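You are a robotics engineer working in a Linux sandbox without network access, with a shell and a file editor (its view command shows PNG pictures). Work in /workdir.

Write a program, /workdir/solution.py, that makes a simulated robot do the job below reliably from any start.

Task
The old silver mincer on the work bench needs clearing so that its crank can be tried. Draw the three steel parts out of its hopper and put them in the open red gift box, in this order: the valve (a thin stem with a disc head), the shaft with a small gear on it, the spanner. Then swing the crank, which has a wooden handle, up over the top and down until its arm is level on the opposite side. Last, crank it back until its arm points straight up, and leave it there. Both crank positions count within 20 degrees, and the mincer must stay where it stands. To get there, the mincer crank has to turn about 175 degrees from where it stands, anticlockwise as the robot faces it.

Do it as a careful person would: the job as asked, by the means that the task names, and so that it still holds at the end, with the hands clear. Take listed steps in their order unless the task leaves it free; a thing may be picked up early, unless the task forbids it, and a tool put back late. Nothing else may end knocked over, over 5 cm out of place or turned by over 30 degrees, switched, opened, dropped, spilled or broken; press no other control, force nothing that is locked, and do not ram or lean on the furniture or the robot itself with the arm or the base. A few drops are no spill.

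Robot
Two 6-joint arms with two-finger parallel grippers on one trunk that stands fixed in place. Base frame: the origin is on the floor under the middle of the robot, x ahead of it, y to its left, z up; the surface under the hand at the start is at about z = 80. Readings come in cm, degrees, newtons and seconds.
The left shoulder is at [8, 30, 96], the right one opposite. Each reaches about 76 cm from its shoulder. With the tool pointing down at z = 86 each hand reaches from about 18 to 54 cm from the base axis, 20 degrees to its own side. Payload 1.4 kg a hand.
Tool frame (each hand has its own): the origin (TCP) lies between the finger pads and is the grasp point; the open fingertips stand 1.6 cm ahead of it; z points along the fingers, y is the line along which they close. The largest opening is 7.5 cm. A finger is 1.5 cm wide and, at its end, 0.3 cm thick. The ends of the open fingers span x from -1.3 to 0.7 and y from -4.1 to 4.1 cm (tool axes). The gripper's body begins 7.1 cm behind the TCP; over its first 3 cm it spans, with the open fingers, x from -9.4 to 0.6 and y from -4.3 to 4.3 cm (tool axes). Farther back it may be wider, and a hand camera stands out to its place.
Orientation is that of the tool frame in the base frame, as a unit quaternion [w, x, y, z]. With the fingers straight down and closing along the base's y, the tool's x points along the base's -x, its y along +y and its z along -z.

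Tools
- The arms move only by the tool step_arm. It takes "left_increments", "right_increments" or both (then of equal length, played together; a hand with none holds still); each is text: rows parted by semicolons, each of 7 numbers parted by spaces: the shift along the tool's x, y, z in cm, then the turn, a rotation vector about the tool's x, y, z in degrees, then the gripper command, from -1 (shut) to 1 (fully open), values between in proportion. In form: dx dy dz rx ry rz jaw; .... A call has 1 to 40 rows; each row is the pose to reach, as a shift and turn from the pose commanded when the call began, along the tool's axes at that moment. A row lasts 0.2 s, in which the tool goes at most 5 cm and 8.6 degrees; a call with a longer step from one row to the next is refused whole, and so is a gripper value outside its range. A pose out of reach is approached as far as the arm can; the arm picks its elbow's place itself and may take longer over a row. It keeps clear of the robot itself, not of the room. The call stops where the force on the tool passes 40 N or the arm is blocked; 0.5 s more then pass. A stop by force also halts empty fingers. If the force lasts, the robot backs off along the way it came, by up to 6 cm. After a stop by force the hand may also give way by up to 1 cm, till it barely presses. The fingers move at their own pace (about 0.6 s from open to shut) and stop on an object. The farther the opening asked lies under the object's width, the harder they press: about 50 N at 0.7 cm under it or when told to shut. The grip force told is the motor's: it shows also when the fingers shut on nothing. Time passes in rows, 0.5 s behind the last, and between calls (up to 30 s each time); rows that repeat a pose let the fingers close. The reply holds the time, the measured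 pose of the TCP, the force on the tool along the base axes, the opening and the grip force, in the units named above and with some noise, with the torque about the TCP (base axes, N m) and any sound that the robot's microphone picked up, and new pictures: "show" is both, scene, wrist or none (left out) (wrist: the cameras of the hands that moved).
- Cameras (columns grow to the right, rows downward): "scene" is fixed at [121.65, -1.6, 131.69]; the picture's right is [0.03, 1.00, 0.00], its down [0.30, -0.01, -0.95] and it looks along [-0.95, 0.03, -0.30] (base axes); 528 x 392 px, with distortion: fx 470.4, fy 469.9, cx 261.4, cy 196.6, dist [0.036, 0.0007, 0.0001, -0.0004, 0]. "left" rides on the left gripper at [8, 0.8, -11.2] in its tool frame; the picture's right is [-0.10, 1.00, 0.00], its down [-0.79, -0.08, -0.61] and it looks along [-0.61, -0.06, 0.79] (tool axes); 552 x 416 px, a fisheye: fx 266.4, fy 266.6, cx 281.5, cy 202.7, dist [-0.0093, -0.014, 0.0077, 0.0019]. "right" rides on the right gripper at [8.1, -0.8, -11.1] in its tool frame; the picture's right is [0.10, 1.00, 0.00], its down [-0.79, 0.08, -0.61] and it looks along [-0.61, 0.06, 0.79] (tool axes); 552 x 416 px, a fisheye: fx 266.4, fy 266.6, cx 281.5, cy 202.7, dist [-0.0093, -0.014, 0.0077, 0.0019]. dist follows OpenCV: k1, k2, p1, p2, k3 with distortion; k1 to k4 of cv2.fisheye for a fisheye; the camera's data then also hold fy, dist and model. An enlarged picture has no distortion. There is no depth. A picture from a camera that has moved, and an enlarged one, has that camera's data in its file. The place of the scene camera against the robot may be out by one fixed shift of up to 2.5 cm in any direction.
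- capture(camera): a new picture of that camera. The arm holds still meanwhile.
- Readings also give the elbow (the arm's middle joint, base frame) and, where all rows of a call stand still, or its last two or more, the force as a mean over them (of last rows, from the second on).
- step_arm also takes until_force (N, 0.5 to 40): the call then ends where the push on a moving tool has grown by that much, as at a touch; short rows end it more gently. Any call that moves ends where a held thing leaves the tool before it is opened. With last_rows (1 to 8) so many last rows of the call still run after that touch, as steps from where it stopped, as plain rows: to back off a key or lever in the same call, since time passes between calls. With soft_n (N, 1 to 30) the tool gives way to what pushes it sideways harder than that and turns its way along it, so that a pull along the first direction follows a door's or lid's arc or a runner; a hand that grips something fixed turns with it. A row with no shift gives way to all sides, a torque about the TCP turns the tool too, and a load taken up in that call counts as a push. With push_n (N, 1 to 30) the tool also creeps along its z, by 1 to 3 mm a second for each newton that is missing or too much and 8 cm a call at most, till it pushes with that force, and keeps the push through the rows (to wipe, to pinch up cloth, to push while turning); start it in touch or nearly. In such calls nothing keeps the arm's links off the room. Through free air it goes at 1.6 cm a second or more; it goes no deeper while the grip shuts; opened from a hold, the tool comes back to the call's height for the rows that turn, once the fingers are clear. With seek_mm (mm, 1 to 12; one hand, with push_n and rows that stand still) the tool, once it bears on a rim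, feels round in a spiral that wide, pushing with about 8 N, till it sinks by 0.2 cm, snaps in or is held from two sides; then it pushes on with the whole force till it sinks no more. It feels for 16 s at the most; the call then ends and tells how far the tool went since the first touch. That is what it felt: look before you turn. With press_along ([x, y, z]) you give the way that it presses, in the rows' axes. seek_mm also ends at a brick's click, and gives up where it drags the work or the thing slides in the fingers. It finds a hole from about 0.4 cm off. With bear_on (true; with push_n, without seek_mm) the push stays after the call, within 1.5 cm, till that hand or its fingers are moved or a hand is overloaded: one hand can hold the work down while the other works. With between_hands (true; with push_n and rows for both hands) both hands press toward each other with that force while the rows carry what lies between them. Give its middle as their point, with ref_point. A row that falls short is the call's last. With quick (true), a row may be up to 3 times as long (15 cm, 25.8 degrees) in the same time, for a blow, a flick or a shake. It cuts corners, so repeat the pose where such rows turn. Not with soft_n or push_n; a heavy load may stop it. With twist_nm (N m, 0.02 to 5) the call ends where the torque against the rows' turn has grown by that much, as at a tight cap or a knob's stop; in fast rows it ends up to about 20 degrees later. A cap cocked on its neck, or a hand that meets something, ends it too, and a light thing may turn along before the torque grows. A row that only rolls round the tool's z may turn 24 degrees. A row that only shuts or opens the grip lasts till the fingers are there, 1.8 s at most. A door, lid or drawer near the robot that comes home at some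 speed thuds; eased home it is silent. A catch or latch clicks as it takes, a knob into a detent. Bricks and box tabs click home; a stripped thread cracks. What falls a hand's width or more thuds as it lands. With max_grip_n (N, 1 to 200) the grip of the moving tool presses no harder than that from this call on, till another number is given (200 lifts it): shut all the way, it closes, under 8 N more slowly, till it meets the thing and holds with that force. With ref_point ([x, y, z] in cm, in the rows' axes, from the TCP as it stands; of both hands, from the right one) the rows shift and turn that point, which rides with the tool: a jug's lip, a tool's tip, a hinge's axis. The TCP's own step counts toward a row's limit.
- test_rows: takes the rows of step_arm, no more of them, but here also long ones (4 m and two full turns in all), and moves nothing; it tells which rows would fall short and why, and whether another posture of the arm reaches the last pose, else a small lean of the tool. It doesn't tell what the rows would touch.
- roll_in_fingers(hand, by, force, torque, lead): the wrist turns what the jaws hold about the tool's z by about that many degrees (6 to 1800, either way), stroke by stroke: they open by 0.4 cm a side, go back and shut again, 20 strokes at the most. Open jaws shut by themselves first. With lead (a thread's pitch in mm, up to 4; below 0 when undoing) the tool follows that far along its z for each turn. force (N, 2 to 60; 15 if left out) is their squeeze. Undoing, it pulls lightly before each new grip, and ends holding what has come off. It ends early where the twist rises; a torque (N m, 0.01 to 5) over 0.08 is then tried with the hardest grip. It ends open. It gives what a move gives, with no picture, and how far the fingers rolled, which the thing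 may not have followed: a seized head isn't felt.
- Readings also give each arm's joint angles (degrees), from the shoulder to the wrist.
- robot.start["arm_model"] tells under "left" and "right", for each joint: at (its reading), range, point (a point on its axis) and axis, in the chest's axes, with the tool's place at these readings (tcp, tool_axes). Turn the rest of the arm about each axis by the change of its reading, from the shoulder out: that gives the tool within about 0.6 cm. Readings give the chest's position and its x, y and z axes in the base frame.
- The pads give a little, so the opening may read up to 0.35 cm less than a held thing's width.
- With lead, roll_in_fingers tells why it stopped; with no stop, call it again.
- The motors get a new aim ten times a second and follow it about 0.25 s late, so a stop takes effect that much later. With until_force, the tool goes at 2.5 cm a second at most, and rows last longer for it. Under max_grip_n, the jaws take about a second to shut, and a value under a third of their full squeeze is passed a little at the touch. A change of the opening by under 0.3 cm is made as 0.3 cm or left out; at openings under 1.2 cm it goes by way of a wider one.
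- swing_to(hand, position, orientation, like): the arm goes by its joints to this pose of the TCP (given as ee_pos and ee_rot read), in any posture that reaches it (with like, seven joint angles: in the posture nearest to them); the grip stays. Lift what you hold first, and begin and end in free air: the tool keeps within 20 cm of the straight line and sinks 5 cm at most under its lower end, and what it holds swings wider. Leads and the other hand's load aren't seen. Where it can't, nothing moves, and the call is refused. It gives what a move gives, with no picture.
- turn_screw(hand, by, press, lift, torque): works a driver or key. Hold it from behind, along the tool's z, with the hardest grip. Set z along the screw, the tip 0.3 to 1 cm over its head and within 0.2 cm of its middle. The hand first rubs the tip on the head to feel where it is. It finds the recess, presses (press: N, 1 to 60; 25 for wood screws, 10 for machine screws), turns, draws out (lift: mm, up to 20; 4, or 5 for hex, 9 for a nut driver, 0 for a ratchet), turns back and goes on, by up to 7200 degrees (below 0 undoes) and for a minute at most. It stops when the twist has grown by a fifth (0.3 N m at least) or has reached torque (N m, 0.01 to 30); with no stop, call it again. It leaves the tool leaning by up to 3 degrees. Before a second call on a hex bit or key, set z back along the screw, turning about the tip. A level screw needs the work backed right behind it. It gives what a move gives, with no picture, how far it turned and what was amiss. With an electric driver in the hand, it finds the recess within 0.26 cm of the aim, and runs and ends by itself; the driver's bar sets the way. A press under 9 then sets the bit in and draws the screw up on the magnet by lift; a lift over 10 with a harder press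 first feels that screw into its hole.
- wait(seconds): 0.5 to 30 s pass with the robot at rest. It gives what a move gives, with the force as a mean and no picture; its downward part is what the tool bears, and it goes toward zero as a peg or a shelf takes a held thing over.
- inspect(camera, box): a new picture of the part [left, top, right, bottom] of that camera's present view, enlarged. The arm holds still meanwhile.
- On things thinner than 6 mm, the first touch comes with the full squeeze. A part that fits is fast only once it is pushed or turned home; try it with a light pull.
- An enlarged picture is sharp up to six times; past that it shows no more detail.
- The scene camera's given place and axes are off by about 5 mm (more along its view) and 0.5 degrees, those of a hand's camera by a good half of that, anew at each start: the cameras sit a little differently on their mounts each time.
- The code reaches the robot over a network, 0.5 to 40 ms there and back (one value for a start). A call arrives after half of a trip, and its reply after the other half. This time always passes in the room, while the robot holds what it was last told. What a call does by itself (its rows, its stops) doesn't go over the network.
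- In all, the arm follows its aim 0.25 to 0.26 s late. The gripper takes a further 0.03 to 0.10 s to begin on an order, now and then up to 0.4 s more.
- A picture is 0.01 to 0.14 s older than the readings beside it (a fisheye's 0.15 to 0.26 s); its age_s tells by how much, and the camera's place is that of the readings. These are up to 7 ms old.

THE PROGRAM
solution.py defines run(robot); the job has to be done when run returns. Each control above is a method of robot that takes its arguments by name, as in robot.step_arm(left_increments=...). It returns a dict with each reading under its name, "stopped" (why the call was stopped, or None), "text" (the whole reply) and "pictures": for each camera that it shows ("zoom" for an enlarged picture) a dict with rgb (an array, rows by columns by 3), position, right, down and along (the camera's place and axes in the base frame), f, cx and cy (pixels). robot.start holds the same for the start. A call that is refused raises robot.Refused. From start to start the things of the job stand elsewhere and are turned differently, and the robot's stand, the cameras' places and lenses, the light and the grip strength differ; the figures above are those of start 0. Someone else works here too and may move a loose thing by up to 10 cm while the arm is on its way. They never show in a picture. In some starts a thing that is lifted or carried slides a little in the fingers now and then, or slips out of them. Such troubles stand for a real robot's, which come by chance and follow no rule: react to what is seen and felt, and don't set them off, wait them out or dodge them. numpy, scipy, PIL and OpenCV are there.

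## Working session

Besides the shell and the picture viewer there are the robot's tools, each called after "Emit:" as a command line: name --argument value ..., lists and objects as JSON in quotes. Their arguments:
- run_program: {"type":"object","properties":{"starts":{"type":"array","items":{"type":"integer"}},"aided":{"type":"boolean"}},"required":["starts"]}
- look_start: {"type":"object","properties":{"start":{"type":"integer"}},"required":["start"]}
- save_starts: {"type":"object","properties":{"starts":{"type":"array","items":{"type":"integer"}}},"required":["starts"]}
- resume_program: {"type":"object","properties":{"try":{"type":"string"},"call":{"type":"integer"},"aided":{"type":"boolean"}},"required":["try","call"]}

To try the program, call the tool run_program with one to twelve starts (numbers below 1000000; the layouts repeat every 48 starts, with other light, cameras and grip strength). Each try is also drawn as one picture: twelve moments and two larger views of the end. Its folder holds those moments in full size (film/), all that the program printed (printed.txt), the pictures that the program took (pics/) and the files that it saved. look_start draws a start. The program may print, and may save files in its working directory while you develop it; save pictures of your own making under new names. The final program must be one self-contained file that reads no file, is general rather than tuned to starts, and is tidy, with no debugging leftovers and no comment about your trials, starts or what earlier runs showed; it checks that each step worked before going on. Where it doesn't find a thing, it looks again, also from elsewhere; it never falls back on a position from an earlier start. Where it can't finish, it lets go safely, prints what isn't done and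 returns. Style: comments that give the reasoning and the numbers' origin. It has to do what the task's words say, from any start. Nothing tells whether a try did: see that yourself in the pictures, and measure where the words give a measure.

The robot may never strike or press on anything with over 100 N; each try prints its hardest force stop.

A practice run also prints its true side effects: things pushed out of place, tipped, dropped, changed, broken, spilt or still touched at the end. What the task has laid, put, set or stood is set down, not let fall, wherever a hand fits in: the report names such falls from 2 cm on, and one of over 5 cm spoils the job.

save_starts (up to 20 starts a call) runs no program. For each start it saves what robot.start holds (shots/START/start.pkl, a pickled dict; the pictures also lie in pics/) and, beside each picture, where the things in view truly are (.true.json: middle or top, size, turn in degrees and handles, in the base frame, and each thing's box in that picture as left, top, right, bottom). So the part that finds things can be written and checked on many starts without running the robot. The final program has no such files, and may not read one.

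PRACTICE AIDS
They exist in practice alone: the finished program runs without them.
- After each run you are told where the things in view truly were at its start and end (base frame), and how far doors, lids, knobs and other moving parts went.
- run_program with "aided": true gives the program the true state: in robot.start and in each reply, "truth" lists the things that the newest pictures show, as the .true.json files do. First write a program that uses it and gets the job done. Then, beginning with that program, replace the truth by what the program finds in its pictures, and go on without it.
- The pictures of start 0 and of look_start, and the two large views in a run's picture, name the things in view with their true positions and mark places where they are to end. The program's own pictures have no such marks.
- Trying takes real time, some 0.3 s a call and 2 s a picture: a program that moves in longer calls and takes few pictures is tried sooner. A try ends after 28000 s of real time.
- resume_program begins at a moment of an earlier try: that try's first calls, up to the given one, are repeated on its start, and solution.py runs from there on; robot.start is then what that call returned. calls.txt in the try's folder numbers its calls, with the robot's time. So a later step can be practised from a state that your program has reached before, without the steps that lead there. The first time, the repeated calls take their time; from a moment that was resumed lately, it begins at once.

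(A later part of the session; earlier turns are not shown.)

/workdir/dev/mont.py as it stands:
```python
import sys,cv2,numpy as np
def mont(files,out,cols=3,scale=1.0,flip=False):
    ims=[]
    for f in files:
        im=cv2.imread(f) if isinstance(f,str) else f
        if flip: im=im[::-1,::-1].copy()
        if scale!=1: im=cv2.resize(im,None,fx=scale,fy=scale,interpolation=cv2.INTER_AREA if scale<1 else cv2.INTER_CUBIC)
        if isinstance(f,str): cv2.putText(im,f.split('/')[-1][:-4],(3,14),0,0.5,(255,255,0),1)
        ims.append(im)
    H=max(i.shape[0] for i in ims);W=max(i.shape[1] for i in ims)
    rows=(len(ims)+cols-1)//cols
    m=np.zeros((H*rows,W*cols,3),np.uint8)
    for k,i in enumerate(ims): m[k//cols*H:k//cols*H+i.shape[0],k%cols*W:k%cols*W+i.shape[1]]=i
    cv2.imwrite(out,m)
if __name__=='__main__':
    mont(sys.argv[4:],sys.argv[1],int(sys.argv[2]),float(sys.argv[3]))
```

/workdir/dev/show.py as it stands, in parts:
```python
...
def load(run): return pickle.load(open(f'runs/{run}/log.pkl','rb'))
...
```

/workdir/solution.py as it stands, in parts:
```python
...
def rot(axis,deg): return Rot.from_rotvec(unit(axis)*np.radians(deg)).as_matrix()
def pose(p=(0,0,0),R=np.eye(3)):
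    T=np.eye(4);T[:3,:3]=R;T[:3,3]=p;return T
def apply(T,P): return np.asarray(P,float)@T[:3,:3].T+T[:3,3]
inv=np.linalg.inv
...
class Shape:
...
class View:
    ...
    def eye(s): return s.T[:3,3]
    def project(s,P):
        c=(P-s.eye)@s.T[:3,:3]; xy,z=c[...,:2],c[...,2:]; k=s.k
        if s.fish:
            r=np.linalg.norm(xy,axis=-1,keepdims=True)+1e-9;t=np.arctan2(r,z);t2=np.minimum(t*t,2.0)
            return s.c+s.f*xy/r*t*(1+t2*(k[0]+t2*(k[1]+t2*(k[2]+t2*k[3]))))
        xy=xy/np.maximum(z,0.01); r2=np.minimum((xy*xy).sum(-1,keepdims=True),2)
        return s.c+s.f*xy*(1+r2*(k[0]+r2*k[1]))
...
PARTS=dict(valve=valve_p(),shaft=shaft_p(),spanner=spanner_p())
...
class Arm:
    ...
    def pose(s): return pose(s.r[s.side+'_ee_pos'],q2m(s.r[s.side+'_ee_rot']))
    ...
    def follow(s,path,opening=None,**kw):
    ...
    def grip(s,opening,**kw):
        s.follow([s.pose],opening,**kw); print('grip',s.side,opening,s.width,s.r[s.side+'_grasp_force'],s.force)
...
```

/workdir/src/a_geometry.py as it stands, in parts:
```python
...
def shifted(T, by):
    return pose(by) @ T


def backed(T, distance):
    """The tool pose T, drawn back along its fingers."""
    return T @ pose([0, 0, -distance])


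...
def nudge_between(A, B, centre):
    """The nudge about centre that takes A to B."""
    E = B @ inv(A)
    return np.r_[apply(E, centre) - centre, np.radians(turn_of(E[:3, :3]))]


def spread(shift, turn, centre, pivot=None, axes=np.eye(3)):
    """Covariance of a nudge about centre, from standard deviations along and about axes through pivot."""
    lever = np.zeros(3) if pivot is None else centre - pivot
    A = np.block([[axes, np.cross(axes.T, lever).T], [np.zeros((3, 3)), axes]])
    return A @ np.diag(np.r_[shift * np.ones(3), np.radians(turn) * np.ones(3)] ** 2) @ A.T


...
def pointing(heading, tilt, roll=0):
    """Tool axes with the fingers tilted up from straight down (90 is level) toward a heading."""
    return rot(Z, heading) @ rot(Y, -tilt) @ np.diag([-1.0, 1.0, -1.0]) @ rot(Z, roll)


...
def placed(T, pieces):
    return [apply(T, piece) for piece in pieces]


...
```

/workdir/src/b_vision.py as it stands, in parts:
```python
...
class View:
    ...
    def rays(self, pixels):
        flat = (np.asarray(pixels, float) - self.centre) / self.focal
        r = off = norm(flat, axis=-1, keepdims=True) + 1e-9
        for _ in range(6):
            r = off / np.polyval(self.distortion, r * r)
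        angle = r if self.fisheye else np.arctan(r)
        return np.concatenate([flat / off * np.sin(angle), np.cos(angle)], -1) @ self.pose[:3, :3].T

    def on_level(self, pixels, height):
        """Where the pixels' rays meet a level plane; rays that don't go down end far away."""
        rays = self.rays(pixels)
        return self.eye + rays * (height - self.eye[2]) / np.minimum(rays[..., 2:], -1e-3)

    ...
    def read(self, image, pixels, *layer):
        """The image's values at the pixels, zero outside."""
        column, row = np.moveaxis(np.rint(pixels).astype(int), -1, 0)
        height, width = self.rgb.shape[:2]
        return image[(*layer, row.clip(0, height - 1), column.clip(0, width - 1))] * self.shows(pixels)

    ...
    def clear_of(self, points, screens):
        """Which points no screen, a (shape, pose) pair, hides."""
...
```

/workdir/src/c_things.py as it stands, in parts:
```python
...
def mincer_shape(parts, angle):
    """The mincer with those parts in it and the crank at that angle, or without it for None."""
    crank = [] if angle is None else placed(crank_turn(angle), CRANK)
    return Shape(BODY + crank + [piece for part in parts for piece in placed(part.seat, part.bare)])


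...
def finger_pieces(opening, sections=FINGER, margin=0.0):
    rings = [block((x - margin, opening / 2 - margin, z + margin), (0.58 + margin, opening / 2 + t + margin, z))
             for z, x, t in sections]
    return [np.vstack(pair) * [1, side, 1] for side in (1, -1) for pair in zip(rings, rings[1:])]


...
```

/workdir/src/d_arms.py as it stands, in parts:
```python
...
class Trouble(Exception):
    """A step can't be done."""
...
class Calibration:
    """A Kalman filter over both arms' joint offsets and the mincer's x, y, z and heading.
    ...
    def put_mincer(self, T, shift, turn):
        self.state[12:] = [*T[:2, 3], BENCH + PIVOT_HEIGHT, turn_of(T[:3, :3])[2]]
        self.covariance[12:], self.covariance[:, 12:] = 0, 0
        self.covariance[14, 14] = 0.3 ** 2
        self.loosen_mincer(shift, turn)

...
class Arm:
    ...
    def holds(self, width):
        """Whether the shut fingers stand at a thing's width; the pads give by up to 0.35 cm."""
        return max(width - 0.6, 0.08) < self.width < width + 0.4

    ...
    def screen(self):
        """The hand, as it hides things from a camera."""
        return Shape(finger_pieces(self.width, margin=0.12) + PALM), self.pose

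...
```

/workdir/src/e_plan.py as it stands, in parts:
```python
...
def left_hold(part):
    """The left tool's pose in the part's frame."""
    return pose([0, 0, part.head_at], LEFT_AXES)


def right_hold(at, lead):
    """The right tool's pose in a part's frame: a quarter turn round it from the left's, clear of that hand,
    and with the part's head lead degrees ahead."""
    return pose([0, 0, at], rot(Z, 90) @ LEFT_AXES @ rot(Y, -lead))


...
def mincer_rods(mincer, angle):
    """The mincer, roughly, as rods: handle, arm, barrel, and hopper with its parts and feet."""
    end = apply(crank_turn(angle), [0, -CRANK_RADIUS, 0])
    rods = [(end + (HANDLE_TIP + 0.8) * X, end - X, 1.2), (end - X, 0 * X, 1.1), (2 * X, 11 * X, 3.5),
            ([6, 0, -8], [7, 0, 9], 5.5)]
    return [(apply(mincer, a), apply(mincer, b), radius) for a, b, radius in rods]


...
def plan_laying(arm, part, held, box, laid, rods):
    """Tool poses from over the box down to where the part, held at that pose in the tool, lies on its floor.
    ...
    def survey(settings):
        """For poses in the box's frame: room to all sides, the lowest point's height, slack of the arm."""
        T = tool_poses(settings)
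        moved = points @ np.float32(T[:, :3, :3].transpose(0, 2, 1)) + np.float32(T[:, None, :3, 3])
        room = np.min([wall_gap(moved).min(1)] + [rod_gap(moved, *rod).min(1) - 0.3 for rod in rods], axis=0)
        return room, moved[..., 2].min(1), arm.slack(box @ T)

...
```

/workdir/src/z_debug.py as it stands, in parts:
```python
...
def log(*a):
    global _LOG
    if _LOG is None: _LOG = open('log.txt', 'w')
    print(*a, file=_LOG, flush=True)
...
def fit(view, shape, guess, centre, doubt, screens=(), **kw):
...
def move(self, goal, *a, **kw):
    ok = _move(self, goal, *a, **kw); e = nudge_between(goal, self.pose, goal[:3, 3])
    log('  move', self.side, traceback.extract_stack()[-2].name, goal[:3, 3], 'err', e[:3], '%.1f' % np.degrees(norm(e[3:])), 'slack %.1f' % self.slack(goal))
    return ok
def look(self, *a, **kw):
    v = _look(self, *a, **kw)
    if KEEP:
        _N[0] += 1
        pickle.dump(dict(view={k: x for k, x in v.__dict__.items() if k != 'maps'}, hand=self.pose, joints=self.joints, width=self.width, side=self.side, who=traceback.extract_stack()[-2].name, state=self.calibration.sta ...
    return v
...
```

```bash
cd /workdir && cat > src/f_job.py <<'EOF'
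# ----------------------------------------------------------------------- job


def redness(view):
    red, rest = view.rgb[..., 0].astype(float), view.rgb[..., 1:].max(2).astype(float)
    return (red - rest > 0.55 * red) & (red > 45)


def box_agreement(view, red, boxes, screens):
    """For each pose of the box, the pixels of its outer walls that are red, less those that aren't and less the
    red ones in its opening; and the red share of its walls."""
    across, up = np.meshgrid(np.linspace(-5.6, 5.6, 7), np.linspace(1, 8.7, 5))
    wall = np.stack([BOX_HALF + 0 * up, across, up], -1).reshape(-1, 3)
    lid = np.stack([across, 1.4 * (up - 4.85), BOX_HEIGHT + 0 * up], -1).reshape(-1, 3)
    turns = [rot(Z, turn) for turn in (0, 90, 180, 270)]
    points = np.vstack([wall @ R.T for R in turns] + [lid])
    normals = np.repeat([R @ X for R in turns] + [Z], len(wall), axis=0)
    is_wall = normals[:, 2] == 0
    points = points @ boxes[:, :3, :3].transpose(0, 2, 1) + boxes[:, None, :3, 3]
    sight = view.eye - points
    area = np.maximum(((normals @ boxes[:, :3, :3].transpose(0, 2, 1)) * sight).sum(2), 0) / norm(sight, axis=2) ** 3
    rows, columns = np.indices(red.shape)[:, ::4, ::4]
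    free = view.clear_of(view.eye + 40 * view.rays(np.stack([columns, rows], -1).reshape(-1, 2)), screens)
    free = cv2.resize(np.uint8(free.reshape(rows.shape)), red.shape[::-1], interpolation=cv2.INTER_NEAREST)
    pixels = view.project(points)
    area *= view.read(free, pixels)
    seen_red = area * view.read(red, pixels)
    good, whole = seen_red[:, is_wall].sum(1), area[:, is_wall].sum(1)
    return good - 0.7 * (whole - good) - seen_red[:, ~is_wall].sum(1), good / (whole + 1e-9)


class Job:
    def __init__(self, robot):
        self.robot = robot
        self.calibration = Calibration()
        self.left, self.right = (Arm(robot, side, self.calibration) for side in ("left", "right"))
        self.seated = list(PARTS)  # the parts still in the hopper
        self.angle = CRANK_AT_REST
        self.box = None
        self.laid = {}  # the parts' poses in the box's frame

    @property
    def mincer(self):
        return self.calibration.mincer

    def see_mincer(self, arm, crank=True, zoom=None, **options):
        shape = mincer_shape(self.seated, self.angle if crank else None)
        view = arm.look(None if zoom is None else apply(self.mincer, zoom))
        found = arm.sight(view, shape, lambda: self.mincer, apply(self.mincer, HOPPER_TOP), **options)
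        return view, found

    def find_mincer(self):
        arm, shape = self.left, mincer_shape(self.seated, self.angle)
        for position, heading in (([40, 17, 110], -20), ([44, 4, 112], -12), ([42, 28, 110], -35)):
            arm.move(pose(position, pointing(heading, 43)))
            view = arm.look()
            guess = pose([60, 5, BENCH + PIVOT_HEIGHT])
            centre = apply(guess, HOPPER_TOP)
            doubt = spread([7, 7, 0.3], [0.1, 0.1, 4], centre) + spread(0.5, 2.5, centre, arm.pose[:3, 3])
            match = fit(view, shape, guess, centre, doubt, [arm.screen()], draws=40000, finalists=16)
            if match.quality < 0.25:
                continue
            self.calibration.put_mincer(match.pose, 2, 4)
            arm.move(self.mincer @ pose([-8, 10, 14], pointing(-38, 56)))
            if self.see_mincer(arm, zoom=shape.corners, draws=12000, finalists=12)[1] is not None:
                return
        raise Trouble("the mincer isn't found")

    def see_box(self):
        """Looks for the gift box from where the right hand stands."""
        arm = self.right
        view = arm.look()
        screens = [arm.screen(), (mincer_shape([], self.angle), self.mincer)]
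        red = redness(view)
        rows, columns = np.nonzero(red)
        spots = view.on_level(np.stack([columns, rows], 1), BENCH + BOX_HEIGHT / 2)
        spots, counts = np.unique((spots[norm(spots - arm.base, axis=1) < 85, :2] / 3).round() * 3, axis=0, return_counts=True)
        spots = spots[counts > 10]
        if not len(spots):
            return None
        grid = np.stack(np.meshgrid(np.arange(20, 90, 1.5), np.arange(-80, 30, 1.5)), -1).reshape(-1, 2)
        grid = grid[norm(grid[:, None] - spots, axis=2).min(1) < 8]
        boxes = np.array([pose([x, y, BENCH], R) for R in (rot(Z, turn) for turn in range(0, 90, 10)) for x, y in grid])
        guess = boxes[box_agreement(view, red, boxes, screens)[0].argmax()]
        centre = guess[:3, 3] + 5 * Z
        box = arm.sight(view, BOX, lambda: guess, centre, spread([1.2, 1.2, 0.05], [0.1, 0.1, 5], centre), screens[1:])
        if box is None or box_agreement(view, red, box[None], screens)[1][0] < 0.6:
            return None
        self.box = box
        return box

    def find_box(self):
        for position, heading in (([40, -30, 108], 0), ([42, -16, 110], -10), ([40, -42, 108], 15)):
            self.right.move(pose(position, pointing(heading, 34)))
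            if self.see_box() is not None:
                return
        raise Trouble("the gift box isn't found")

    def see_seated(self, part):
        """The part's pose in its socket, true to the left hand as it stands."""
        arm = self.left
        zoom = np.vstack([apply(p.seat, np.vstack(p.bare)) for p in PARTS] + [HOPPER_TOP + [[0, 5, -3], [0, -5, -3]]])
        view, mincer = self.see_mincer(arm, crank=False, zoom=zoom)
        if mincer is None:
            return None
        seat = mincer @ part.seat
        others = mincer_shape([p for p in self.seated if p is not part], None)
        centre = apply(seat, part.head_at * Z)
        doubt = spread([0.05, 0.1, 0.15], [2, 1, 3], centre, apply(seat, -4 * Z), seat[:3, :3])
        match = fit(view, Shape(part.bare), seat, centre, doubt, [arm.screen(), (others, mincer)], draws=500, finalists=3)
        return match.pose if match.quality > 0.3 else None

    def draw(self, part):
        arm = self.left
        seat = self.mincer @ part.seat
        for back in (8, 3):
            arm.move(backed(seat @ left_hold(part), back), within=0.3)
            seat = self.see_seated(part)
            if seat is None:
                raise Trouble("the %s isn't found in the hopper" % part.name)
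        hold = seat @ left_hold(part)
        arm.move(backed(hold, 2), step=1, within=0.15)
        arm.move(hold, step=0.7, within=0.1)
        self.see_seated(part)
        arm.grip(0)
        self.see_seated(part)
        if not arm.holds(part.head_width):
            raise Trouble("the %s isn't gripped" % part.name)
        for k in range(1, 5):
            arm.move(hold @ pose([-1.25 * k, 0, 0]), step=0.5)
        self.seated.remove(part)
        self.see_mincer(arm, crank=False)
        arm.move(backed(hold @ pose([-5, 0, 0]), 8))

    def see_held(self, arm, part, held, shift=0.3, turn=6):
        """The part's pose in the tool's frame, from the hand's own camera."""
        hand = arm.pose
        view = arm.look(apply(hand @ held, part.shape.corners), 2)
        match = fit(view, part.shape, hand @ held, hand[:3, 3], spread([shift, 0.1, shift], [turn / 3, turn, turn / 3], hand[:3, 3], axes=hand[:3, :3]), [arm.screen()])
        return inv(hand) @ match.pose if match.quality > 0.25 else None

    def hand_over(self, part, hold):
        left, right = self.left, self.right
        meeting = pose(apply(self.mincer, [-8, -4, 17]), rot(Z, -45) @ rot(X, -25))
        left.move(meeting @ left_hold(part))
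        held = self.see_held(left, part, inv(left_hold(part)))
        log('held', nudge_between(np.eye(4), left_hold(part) @ held, np.zeros(3)))
        right.move(backed(left.pose @ held @ hold, 9))
        both = Shape(placed(held, part.shape.pieces) + finger_pieces(left.width, FINGER[:4]))
        roots = Shape(finger_pieces(left.width, FINGER[3:]) + PALM + CAMERA)
        right.grip(4.5)
        seen = left.pose
        for back in (6, 2.5):
            right.move(backed(seen @ held @ hold, back), within=0.3)
            centre = apply(left.pose @ held, 2 * Z)
            view = right.look(apply(left.pose @ held, part.shape.corners), 2.5)
            seen = right.sight(view, both, lambda: left.pose, centre, spread(0.2, 0.7, centre), [(roots, left.pose)])
            left.look()
        right.move(seen @ held @ hold, step=0.7, within=0.12)
        left.look(); right.look()
        right.grip(0)
        left.grip(part.head_width + 2.5)
        left.move(backed(left.pose, 7), step=1.5)
        left.grip(7.5)
        held = self.see_held(right, part, inv(hold))
        left.look(apply(right.pose @ inv(hold), part.shape.corners), 2.5)
        log('held', nudge_between(np.eye(4), hold @ held, np.zeros(3)))
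        left.move(shifted(left.pose, [-2, 10, 2]))
        return held

    def lay(self, part, held):
        arm = self.right
        rods = mincer_rods(self.mincer, self.angle)
        path, _ = plan_laying(arm, part, held, self.box, [self.box @ T for T in self.laid.values()], rods)
        arm.move(shifted(path[0], 6 * Z) @ pose(R=rot(Y, -12)), within=0.4)
        self.see_box()
        held = self.see_held(arm, part, held)
        path, _ = plan_laying(arm, part, held, self.box, [self.box @ T for T in self.laid.values()], rods)
        arm.move(path[0], within=0.2)
        for T in path[1:]:
            arm.move(T, step=0.8, within=0.2)
        arm.look()
        arm.grip(part.waist_width + 1.0)
        self.laid[part] = inv(self.box) @ path[-1] @ held
        arm.follow(path[::-1])
        arm.look()
        arm.move(shifted(path[0], 6 * Z) @ pose(R=rot(Y, -12)))


EOF
cat > dev/mk.sh <<'EOF'
#!/bin/bash
cd /workdir; cat src/[a-y]_*.py src/z_debug.py "$@" > solution.py
EOF
chmod +x dev/mk.sh
cat > dev/r1.py <<'EOF'
def run(robot):
    job=Job(robot)
    try:
        for arm in (job.left,job.right): arm.move(shifted(arm.pose,[-2,0,12]))
        job.find_mincer(); job.find_box(); job.see_mincer(job.right)
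        log(job.calibration.state)
        for part in PARTS:
            job.draw(part)
            held=job.hand_over(part,right_hold(part.waist_at,26))
            job.lay(part,held)
            log(job.calibration.state)
    except Exception: log(traceback.format_exc()); print(traceback.format_exc()[-400:])
EOF
dev/mk.sh dev/r1.py; python -c "import ast;ast.parse(open('/workdir/solution.py').read())"; cat > dev/fs.py <<'EOF'
import sys,glob; sys.path.insert(0,'/workdir/dev')
from mont import mont
import cv2,pickle
run=glob.glob('/workdir/runs/%s*'%sys.argv[1])[0]; cols=int(sys.argv[2]); sc=float(sys.argv[3]); ims=[]
def get(n):
    im=cv2.imread(f'{run}/f{n:03d}.jpg')
    if im is None:
        try: d=pickle.load(open(f'{run}/v{n:03d}.pkl','rb'))
        except FileNotFoundError: return None
        im=d['view']['rgb'][::-1,::-1,::-1].copy(); cv2.putText(im,'v%d %s %s'%(n,d['side'],d['who']),(3,14),0,.5,(255,255,0),1)
    return im
for a in sys.argv[4:]:
    if '-' in a:
        lo,hi=map(int,a.split('-')); ims+=[cv2.imread(f) for f in sorted(glob.glob(run+'/f*.jpg')) if lo<=int(f[-7:-4])<=hi]
    else: ims.append(get(int(a)))
mont([i for i in ims if i is not None],'/workdir/dev/m.png',cols,sc)
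EOF
```

```text
(no output)
```

Emit:
run_program --starts '[2]' --aided true

```text
start 2: the program ran to its end; ended at 128 s after 126 calls; force stops 0; side effects: pinion shaft is still touched; picture: runs/010_start2/film.png
truly, at the start (base frame, cm): engine valve middle [73.3, 5.3, 97.8], turned 65.0 degrees; gift box middle [59.8, -33.9, 84.8], turned -19.0 degrees; pinion shaft middle [69.8, 1.8, 98.0], turned 65.0 degrees; old spanner middle [72.0, 5.2, 97.5], turned 65.0 degrees; mincer crank middle [62.6, -6.6, 91.9], turned to -56.8 degrees (shut 0.0, open 360.0); strap drawer middle [65.7, -30.0, 66.9], slid to 0.0 (shut 0.0, open 32.0); tag drawer middle [65.7, 20.5, 66.9], slid to 0.0 (shut 0.0, open 32.0); ribbon bracelet middle [77.5, 29.0, 81.1], turned -90.0 degrees; leather key fob middle [80.0, -25.9, 80.3], turned -90.0 degrees; mincer ornament middle [75.8, 4.9, 87.8], turned 90.0 degrees; corded bracelet middle [80.0, -44.0, 80.8], turned -90.0 degrees; sponge middle [80.0, 45.0, 81.6]; care card middle [78.5, -12.2, 80.1], turned -90.0 degrees
truly, at the end (base frame, cm): gift box middle [60.4, -34.1, 84.8], turned -18.0 degrees; pinion shaft middle [57.0, 0.7, 106.2], turned 41.0 degrees; old spanner middle [72.1, 5.2, 97.5], turned 65.0 degrees; mincer crank middle [62.6, -6.6, 91.7], turned to -57.6 degrees (shut 0.0, open 360.0); mincer ornament middle [75.8, 4.9, 87.8], turned 90.0 degrees; mincer ring nut middle [77.3, 5.1, 90.7], turned to 0.0 degrees (shut 0.0, open 120.0); care card middle [78.5, -12.2, 80.1], turned -90.0 degrees; brown fob key ring middle [80.0, -21.8, 80.3], turned to -0.1 degrees (shut -120.0, open 120.0); leather key fob middle [80.0, -25.9, 80.3], turned -90.0 degrees; ribbon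 bracelet middle [77.5, 29.0, 81.1], turned -90.0 degrees
truly, parts that move: mincer crank turns from 0 (shut) to 360 (open) degrees: -56.8 at the start, -57.6 to -56.8 on the way, -57.6 at the end; strap drawer slides from 0 (shut) to 320 (open) mm: 0 at the start, 0 to 0 on the way, 0 at the end; tag drawer slides from 0 (shut) to 320 (open) mm: 0 at the start, 0 to 0 on the way, 0 at the end; mincer ring nut turns from 0 (shut) to 120 (open) degrees: 0 at the start, 0 to 0 on the way, 0 at the end; brown fob key ring turns from -120 (shut) to 120 (open) degrees: -0.1 at the start, -0.1 to -0.1 on the way, -0.1 at the end; teal fob key ring turns from -120 (shut) to 120 (open) degrees: -0.1 at the start, -0.1 to -0.1 on the way, -0.1 at the end; teal fob rivet slides from 0 (shut) to 3 (open) mm: 0 at the start, 0 to 0 on the way, 0 at the end; brown fob rivet slides from 0 (shut) to 3 (open) mm: 0 at the start, 0 to 0 on the way, 0 at the end
raceback (most recent call last):
  File "solution.py", line 1017, in run
    held=job.hand_over(part,right_hold(part.waist_at,26))
  File "solution.py", line 927, in hand_over
    right.move(seen @ held @ hold, step=0.7, within=0.12)
               ~~~~~^~~~~~
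ValueError: matmul: Input operand 0 does not have enough dimensions (has 0, gufunc core with signature (n?,k),(k,m?)->(n?,m?) requires 1)
```

```bash
cd /workdir && cut -c1-175 runs/010_start2/log.txt | awk '/^  fit|^  move|held|^\[/{print} /^    /{n++; if (n>8 && n<45) print}' | head -120; python dev/fs.py 010 5 0.68 3-45
```

```text
  fit 1 calibrate_camera q 0.72 n 75 score 41 d [ 0.31  0.16 -0.25] [-0.02  0.01 -0.04] chi 2.5 (0.3s)
  fit 2 calibrate_camera q 0.71 n 77 score 40 d [ 0.43 -0.34 -0.37] [ 0.19  0.   -0.03] chi 6.1 (0.3s)
  move left run [ 37.96  30.01 100.59] err [-0.22  0.14 -0.09] 0.1 slack 0.4
  move right run [ 37.76 -30.3  100.46] err [-0.05  0.01 -0.11] 0.7 slack 0.4
  move left find_mincer [ 40.  17. 110.] err [-0.02 -0.13 -0.11] 0.4 slack 4.4
  fit 4 find_mincer q 0.34 n 223 score 36 d [6.98 0.35 3.63] [-6.8  -2.99  3.77] chi 11.9 (0.9s)
  move left find_mincer [ 58.63  13.68 104.7 ] err [ 0.05 -0.02  0.17] 0.4 slack 6.9
  fit 6 see_mincer q 0.44 n 573 score 161 d [-1.41  0.19  2.81] [-6.09 -0.87 -0.57] chi 10.1 (1.0s)
  move right find_box [ 40. -30. 108.] err [ 0.06 -0.   -0.11] 0.3 slack 3.4
  fit 8 see_box q 0.65 n 179 score 85 d [-1.03  0.39  0.84] [ 2.98 -2.64  1.5 ] chi 8.5 (0.3s)
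  fit 10 see_mincer q 0.34 n 182 score 34 d [-0.15 -0.6  -0.1 ] [ 0.18  0.3  -1.09] chi 0.3 (0.3s)
[-0.23  0.73  0.46  1.91  1.76  4.56  0.23  1.73 -1.95  1.76 -1.13 -2.68 65.32  5.77 90.63  1.82]
  move left draw [ 66.96  11.49 102.23] err [-0.02  0.07 -0.04] 0.3 slack 5.8
  fit 12 see_mincer q 0.47 n 659 score 205 d [-0.99 -0.71  0.42] [-3.22 -1.26 -0.22] chi 11.9 (0.8s)
  fit 13 see_seated q 0.51 n 107 score 39 d [-0.   -0.03  0.04] [0.33 0.04 0.22] chi 0.1 (0.0s)
  move left draw [ 70.61   9.3  102.26] err [-0.07 -0.07  0.07] 0.3 slack 6.0
  fit 15 see_mincer q 0.45 n 597 score 179 d [-0.17 -0.24  0.25] [-1.06 -0.43 -0.14] chi 1.7 (0.8s)
  fit 16 see_seated q 0.59 n 82 score 36 d [ 0.   -0.05  0.02] [ 0.52 -0.16 -0.19] chi 0.2 (0.0s)
      19.2 l n1 p [ 71.72   9.12 102.34] w 7.50/7.5 g 0 F [-5.1  0.4 -1.3] lead [ 0.05  0.72 -0.26 -0.6   0.27  0.21]  
      20.0 l n1 p [ 71.62   8.79 102.56] w 7.50/7.5 g 0 F [ 4.  -0.9 -0.7] lead [-0.13 -0.76  0.75 -0.61 -0.12  0.17]  
      20.7 l n1 p [ 71.63   8.84 102.49] w 7.50/7.5 g 0 F [ 4.1 -1.   0. ] lead [-0.08 -0.77  0.87 -0.41  0.17 -0.25]  
      21.5 l n1 p [ 71.61   9.06 102.12] w 7.50/7.5 g 0 F [ 3.2 -1.9 -1.5] lead [ 0.02 -0.82  0.86  0.14 -0.01 -0.18]  
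      22.3 l n1 p [ 71.57   8.85 102.13] w 7.50/7.5 g 0 F [ 5.3 -1.5  0.4] lead [-0.05 -0.85  0.76 -0.66  0.06  0.19]  
  move left draw [ 71.61   8.94 102.36] err [-0.04 -0.08 -0.23] 0.4 slack 6.3
      23.4 l n3 p [ 73.37   8.23 102.25] w 7.50/7.5 g 0 F [-13.1   3.8  -0.2] lead [-0.12  0.94 -0.98  0.72 -0.02 -0.26]  
      24.1 l n1 p [ 73.42   8.15 102.49] w 7.50/7.5 g 0 F [-6.3  2.5 -0.2] lead [-0.08  1.06 -1.04  0.76  0.04 -0.27]  
      24.9 l n1 p [ 73.48   8.14 102.35] w 7.50/7.5 g 0 F [-6.   2.  -0.3] lead [-0.08  0.95 -0.75  0.51  0.02 -0.34]  
  move left draw [ 73.43   8.11 102.37] err [ 0.05  0.03 -0.02] 0.1 slack 5.2
  fit 18 see_mincer q 0.47 n 529 score 165 d [-0.37 -0.03  0.16] [ 0.97  1.35 -0.64] chi 4.2 (0.7s)
  fit 19 see_seated q 0.59 n 78 score 34 d [0.06 0.04 0.01] [-0.27  0.45  0.15] chi 0.2 (0.0s)
      27.3 l n1 p [ 73.57   8.13 102.47] w 3.26/0.0 g 52 F [-4.2  1.9  1. ] lead [-0.12  0.94 -0.36  0.02  0.18 -0.25]  
  fit 21 see_mincer q 0.44 n 434 score 123 d [-0.27 -0.03 -0.02] [-0.93 -0.7  -0.37] chi 2.7 (0.6s)
  fit 22 see_seated q 0.50 n 55 score 19 d [ 0.03 -0.06 -0.  ] [ 0.13  0.22 -0.12] chi 0.2 (0.0s)
      29.2 l n3 p [ 73.59   8.62 102.74] w 3.26/0.0 g 52 F [ 7.5 -2.4 -3. ] lead [ 0.26 -0.98 -1.14  0.4  -0.48 -0.32]  
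  move left draw [ 73.66   8.63 103.49] err [-0.07 -0.01 -0.75] 0.6 slack 4.9
      30.5 l n4 p [ 73.55   8.75 102.78] w 3.26/0.0 g 52 F [-3.5 -0.3 -4.1] lead [ 0.61 -1.4  -1.61 -1.86 -0.32 -0.49]  
  move left draw [ 73.88   9.15 104.6 ] err [-0.33 -0.4  -1.82] 3.2 slack 4.5
      32.5 l n7 p [ 74.25   9.77 107.19] w 3.26/0.0 g 51 F [ 5.4 -1.1 -1.4] lead [ 0.5  -1.16 -0.67 -0.89 -0.27 -0.31]  
  move left draw [ 74.11   9.67 105.72] err [0.15 0.1  1.47] 2.1 slack 4.1
      33.4 l n2 p [ 74.4   10.48 106.59] w 3.26/0.0 g 52 F [-14.2   2.7  -3. ] lead [ 0.26  0.71 -0.69  0.11 -0.25  0.05]  
  move left draw [ 74.33  10.19 106.83] err [ 0.07  0.29 -0.23] 0.5 slack 3.6
  fit 24 see_mincer q 0.60 n 118 score 50 d [-0.12  0.46 -0.4 ] [0.36 0.42 0.21] chi 4.4 (0.6s)
      35.2 l n3 p [ 67.14  13.56 105.99] w 3.26/0.0 g 51 F [ 8.3 -2.4 -0.5] lead [ 0.24 -1.13  0.62 -1.39 -0.37 -0.6 ]  
  move left draw [ 67.04  13.49 106.76] err [ 0.09  0.07 -0.77] 1.2 slack 6.4
      37.1 l n6 p [ 57.83   3.25 111.56] w 3.26/0.0 g 52 F [ 6.2 -1.6 -1.1] lead [-0.13 -0.9  -0.56 -0.39 -0.48  0.32]  
  move left hand_over [ 57.83   3.29 112.26] err [ 0.   -0.05 -0.71] 1.3 slack 7.5
  fit 26 see_held q 0.62 n 211 score 98 d [-0.11  0.05 -0.09] [-0.12 -0.33 -0.21] chi 0.3 (0.4s)
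held [-0.1   0.02 -0.1   0.   -0.   -0.01]
      40.5 r n12 p [ 49.78  -4.4  106.74] w 7.50/7.5 g 0 F [-5.9 -2.8 -0.9] lead [ 0.07  0.23 -0.18 -0.78  0.41  0.09]  
  move right hand_over [ 49.75  -4.53 106.82] err [ 0.02  0.13 -0.08] 0.4 slack 5.6
      41.5 r n1 p [ 49.85  -4.38 106.89] w 4.50/4.5 g 0 F [-2.2 -2.1 -0.7] lead [ 0.08  0.19  0.08 -0.84  0.4   0.09]  
      42.2 r n1 p [ 51.91  -2.5  106.85] w 4.50/4.5 g 0 F [-6.4 -3.6 -1.9] lead [ 0.05  0.65 -0.36 -0.14  0.07 -0.12]  
  move right hand_over [ 51.88  -2.41 106.85] err [ 0.03 -0.09 -0.  ] 0.5 slack 5.7
  fit 28 hand_over q 0.41 n 366 score 93 d [ 0.28 -1.15 -0.34] [-1.58 -0.4   1.41] chi 8.2 (0.7s)
      43.9 r n2 p [ 54.57  -0.49 107.02] w 4.50/4.5 g 0 F [-5.6 -1.1 -0.1] lead [-0.38  0.51 -0.44  0.64  0.47 -0.24]  
      44.6 r n1 p [ 54.66  -0.66 106.6 ] w 4.50/4.5 g 0 F [-5.  -0.2 -2.6] lead [-0.33  0.37 -0.12  0.05  0.37 -0.03]  
  move right hand_over [ 54.59  -0.66 106.72] err [ 0.07 -0.   -0.12] 0.4 slack 6.1
  fit 31 hand_over q 0.47 n 344 score 107 d [ 0.03 -0.75 -0.53] [-1.34  0.16  1.36] chi 7.4 (0.7s)
      46.7 r n4 p [ 56.43   0.83 106.71] w 4.50/4.5 g 0 F [-4.7 -2.8 -0.8] lead [ 0.33  0.52 -0.28  0.06 -0.32 -0.32]  
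      47.4 r n1 p [ 56.35   0.93 106.51] w 4.50/4.5 g 0 F [1.3 0.  2.3] lead [ 0.33  0.42  0.37  0.34 -0.34 -0.43]  
  move right hand_over [ 56.32   0.91 106.61] err [ 0.03  0.02 -0.09] 0.1 slack 6.4
      48.6 r n1 p [ 56.2    1.09 106.46] w 0.48/0.0 g 52 F [-0.5 -1.1  1.1] lead [ 0.24  0.42  0.46 -0.   -0.88  0.  ]  
      49.5 l n1 p [ 58.05   2.79 111.74] w 5.86/5.9 g 0 F [ 0.1  1.  -2.5] lead [-0.12 -0.95 -0.35 -0.25 -0.28  0.29]  
      51.1 l n5 p [ 53.15   7.63 111.61] w 5.86/5.9 g 0 F [ 1.9 -1.3 -0.9] lead [ 0.28 -0.81  0.51 -0.4  -0.2   0.11]  
  move left hand_over [ 53.1    7.74 111.83] err [ 0.04 -0.11 -0.23] 0.3 slack 6.9
      51.8 l n1 p [ 53.15   7.62 111.61] w 7.46/7.5 g 0 F [ 3.1 -0.9  0.3] lead [ 0.3  -0.81  0.51 -0.4  -0.22  0.11]  
  fit 36 see_held q 0.62 n 74 score 34 d [ 0.04 -0.02  0.31] [ 0.67 -0.54 -0.13] chi 1.3 (0.6s)
held [ 0.04 -0.13  0.28  0.01  0.   -0.  ]
      53.8 l n4 p [ 51.21  17.56 113.45] w 7.46/7.5 g 0 F [3.9 0.2 0.8] lead [ 0.36 -0.53  0.42  0.33 -0.63 -0.18]  
  move left hand_over [ 51.15  17.62 113.61] err [ 0.06 -0.06 -0.15] 0.2 slack 5.0
      56.9 r n12 p [ 58.78 -34.71 104.05] w 0.48/0.0 g 52 F [-11.1   2.2   0. ] lead [-0.12  1.2  -1.91  0.94 -0.26 -0.14]  
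  move right lay [ 58.94 -34.62 104.34] err [-0.16 -0.09 -0.29] 0.5 slack 0.6
  fit 39 see_box q 0.12 n 52 score -3 d [ 1.83 -0.49  0.6 ] [-0.71 -0.78 -1.29] chi 2.6 (0.3s)
  fit 41 see_held q 0.48 n 74 score 24 d [-0.1  -0.03  0.08] [ 0.81 -0.87  0.32] chi 0.3 (0.5s)
      62.5 r n18 p [ 58.66 -33.66  97.96] w 0.47/0.0 g 52 F [10.4 -1.2  4.6] lead [ 0.06  0.14 -0.02 -0.06 -0.1   0.18]  
      63.4 r n1 p [ 58.58 -33.78  97.69] w 0.48/0.0 g 52 F [-6.9  1.5 -0.5] lead [-0.14 -1.21  0.07 -0.61  0.41 -0.42]  
      64.1 r n1 p [ 58.96 -33.8   98.77] w 0.48/0.0 g 52 F [-2.5  1.3  0.6] lead [-0.09 -1.31  0.58 -0.61  0.18 -0.09]  
      64.8 r n1 p [ 58.79 -33.71  98.8 ] w 0.48/0.0 g 52 F [ 7.4 -1.3  1.8] lead [ 0.13 -1.33  1.49 -1.11 -0.18  0.21]  
      65.5 r n1 p [ 58.64 -33.74  97.73] w 0.48/0.0 g 52 F [-4.3  0.7  0.2] lead [-0.02 -1.24  0.11 -0.43 -0.11  0.25]  
      66.6 r n1 p [ 58.6  -33.68  98.11] w 0.48/0.0 g 52 F [-12.8   0.1  -0.1] lead [ 0.17  0.44 -0.25 -0.02 -0.35  0.24]  
  move right lay [ 58.72 -33.72  98.32] err [-0.13  0.04 -0.22] 0.6 slack 0.8
      67.5 r n2 p [ 58.77 -33.52  96.71] w 0.48/0.0 g 52 F [-1.1  1.5  0.1] lead [-0.34  1.68 -2.5   1.21  0.1   0.06]  
      68.2 r n1 p [ 58.79 -33.87  96.63] w 0.48/0.0 g 52 F [-5.9  1.1  0.2] lead [-0.32  0.96 -1.51  0.66 -0.01 -0.1 ]  
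  move right lay [ 58.78 -33.74  96.82] err [-0.1   0.05 -0.16] 0.5 slack 0.4
  move right lay [ 59.06 -33.54  95.33] err [ 0.05 -0.09  0.15] 0.2 slack 0.4
  move right lay [ 59.35 -33.34  93.83] err [-0.06 -0.03 -0.05] 0.4 slack 0.4
  move right lay [ 59.63 -33.15  92.34] err [ 0.02 -0.06 -0.13] 0.3 slack 0.3
  move right lay [ 59.76 -33.01  90.84] err [-0.03  0.04  0.07] 0.2 slack 0.8
  move right lay [ 59.95 -33.29  89.34] err [ 0.08 -0.01  0.15] 0.6 slack 1.2
  move right lay [ 59.86 -33.56  87.84] err [-0.27 -0.04 -0.31] 0.9 slack 0.7
  move right lay [ 59.86 -33.75  86.34] err [-0.03  0.04 -0.07] 0.4 slack 1.6
  move right lay [ 59.98 -33.67  84.84] err [-0.03  0.12 -0.04] 0.1 slack 2.1
  move right lay [ 59.93 -34.01  83.33] err [ 0.1  -0.07  0.04] 0.2 slack 3.0
  move right lay [ 58.72 -33.72 104.32] err [ 0.04  0.07 -0.08] 0.3 slack 0.1
[-0.28  0.94 -1.11  4.64  1.65  6.35  1.51  0.67 -1.57  2.52 -2.49 -1.04 64.43  5.55 90.63  0.8 ]
  move left draw [ 61.43   4.81 101.22] err [ 0.02  0.06 -0.03] 0.4 slack 4.7
  fit 45 see_mincer q 0.51 n 597 score 214 d [-0.03 -0.22  0.04] [-0.47  0.45  0.25] chi 1.3 (0.8s)
  fit 46 see_seated q 0.49 n 141 score 47 d [ 0.02 -0.04  0.02] [0.04 0.11 0.23] chi 0.2 (0.0s)
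  move left draw [ 65.94   2.59 101.35] err [0.06 0.03 0.04] 0.3 slack 5.7
  fit 48 see_mincer q 0.47 n 569 score 180 d [-0.41 -0.06  0.08] [-1.35 -0.75  1.1 ] chi 6.2 (0.7s)
  fit 49 see_seated q 0.43 n 132 score 36 d [ 0.17 -0.08 -0.11] [0.44 1.19 0.17] chi 2.4 (0.0s)
  move left draw [ 66.6    2.28 101.27] err [-0.04 -0.1  -0.1 ] 0.5 slack 5.8
  move left draw [ 68.44   1.49 101.26] err [ 0.03 -0.05  0.04] 0.2 slack 6.2
  fit 51 see_mincer q 0.48 n 461 score 153 d [-0.22  0.2   0.2 ] [-0.76 -0.06  0.02] chi 3.0 (0.7s)
  fit 52 see_seated q 0.47 n 118 score 36 d [ 0.19 -0.14  0.1 ] [0.74 1.44 0.23] chi 3.4 (0.0s)
  fit 54 see_mincer q 0.48 n 428 score 142 d [-0.25 -0.06  0.16] [-0.8   0.01 -0.44] chi 2.5 (0.7s)
  fit 55 see_seated q 0.35 n 83 score 16 d [0.19 0.01 0.04] [-0.26  1.41  0.2 ] chi 1.7 (0.0s)
  move left draw [ 68.33   1.22 102.48] err [ 0.18  0.21 -0.95] 1.1 slack 6.4
  move left draw [ 68.22   0.94 103.69] err [-0.06  0.25 -0.69] 1.9 slack 6.7
  move left draw [ 68.1    0.67 104.91] err [-0.14 -0.07 -0.72] 0.8 slack 6.8
  move left draw [ 67.99   0.39 106.12] err [ 0.01 -0.24  0.64] 1.1 slack 6.4
  fit 57 see_mincer q 0.56 n 66 score 25 d [0.06 0.04 0.54] [ 0.2  -0.36  0.09] chi 3.9 (0.5s)
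  move left draw [ 60.63   3.52 106.15] err [-0.03 -0.07 -1.42] 2.1 slack 6.0
  move left hand_over [ 57.32   2.55 110.75] err [-0.05 -0.04 -1.46] 2.4 slack 7.0
  fit 59 see_held q 0.46 n 186 score 53 d [-0.44  0.49 -0.03] [-7.28 -6.62  5.5 ] chi 8.9 (0.4s)
held [ 0.    0.02  0.03 -0.01 -0.2   0.01]
  move right hand_over [ 50.39  -5.51 106.1 ] err [-0.1  -0.11 -0.08] 0.2 slack 5.7
  move right hand_over [ 52.3   -3.19 106.06] err [-0.03 -0.06  0.13] 0.2 slack 5.9
  fit 61 hand_over q 0.30 n 313 score 44 d [ 0.35 -0.03  0.34] [ 1.8   2.66 -0.4 ] chi 7.5 (0.6s)
  move right hand_over [ 54.77  -0.44 106.33] err [-0.12  0.11  0.11] 0.3 slack 6.3
```

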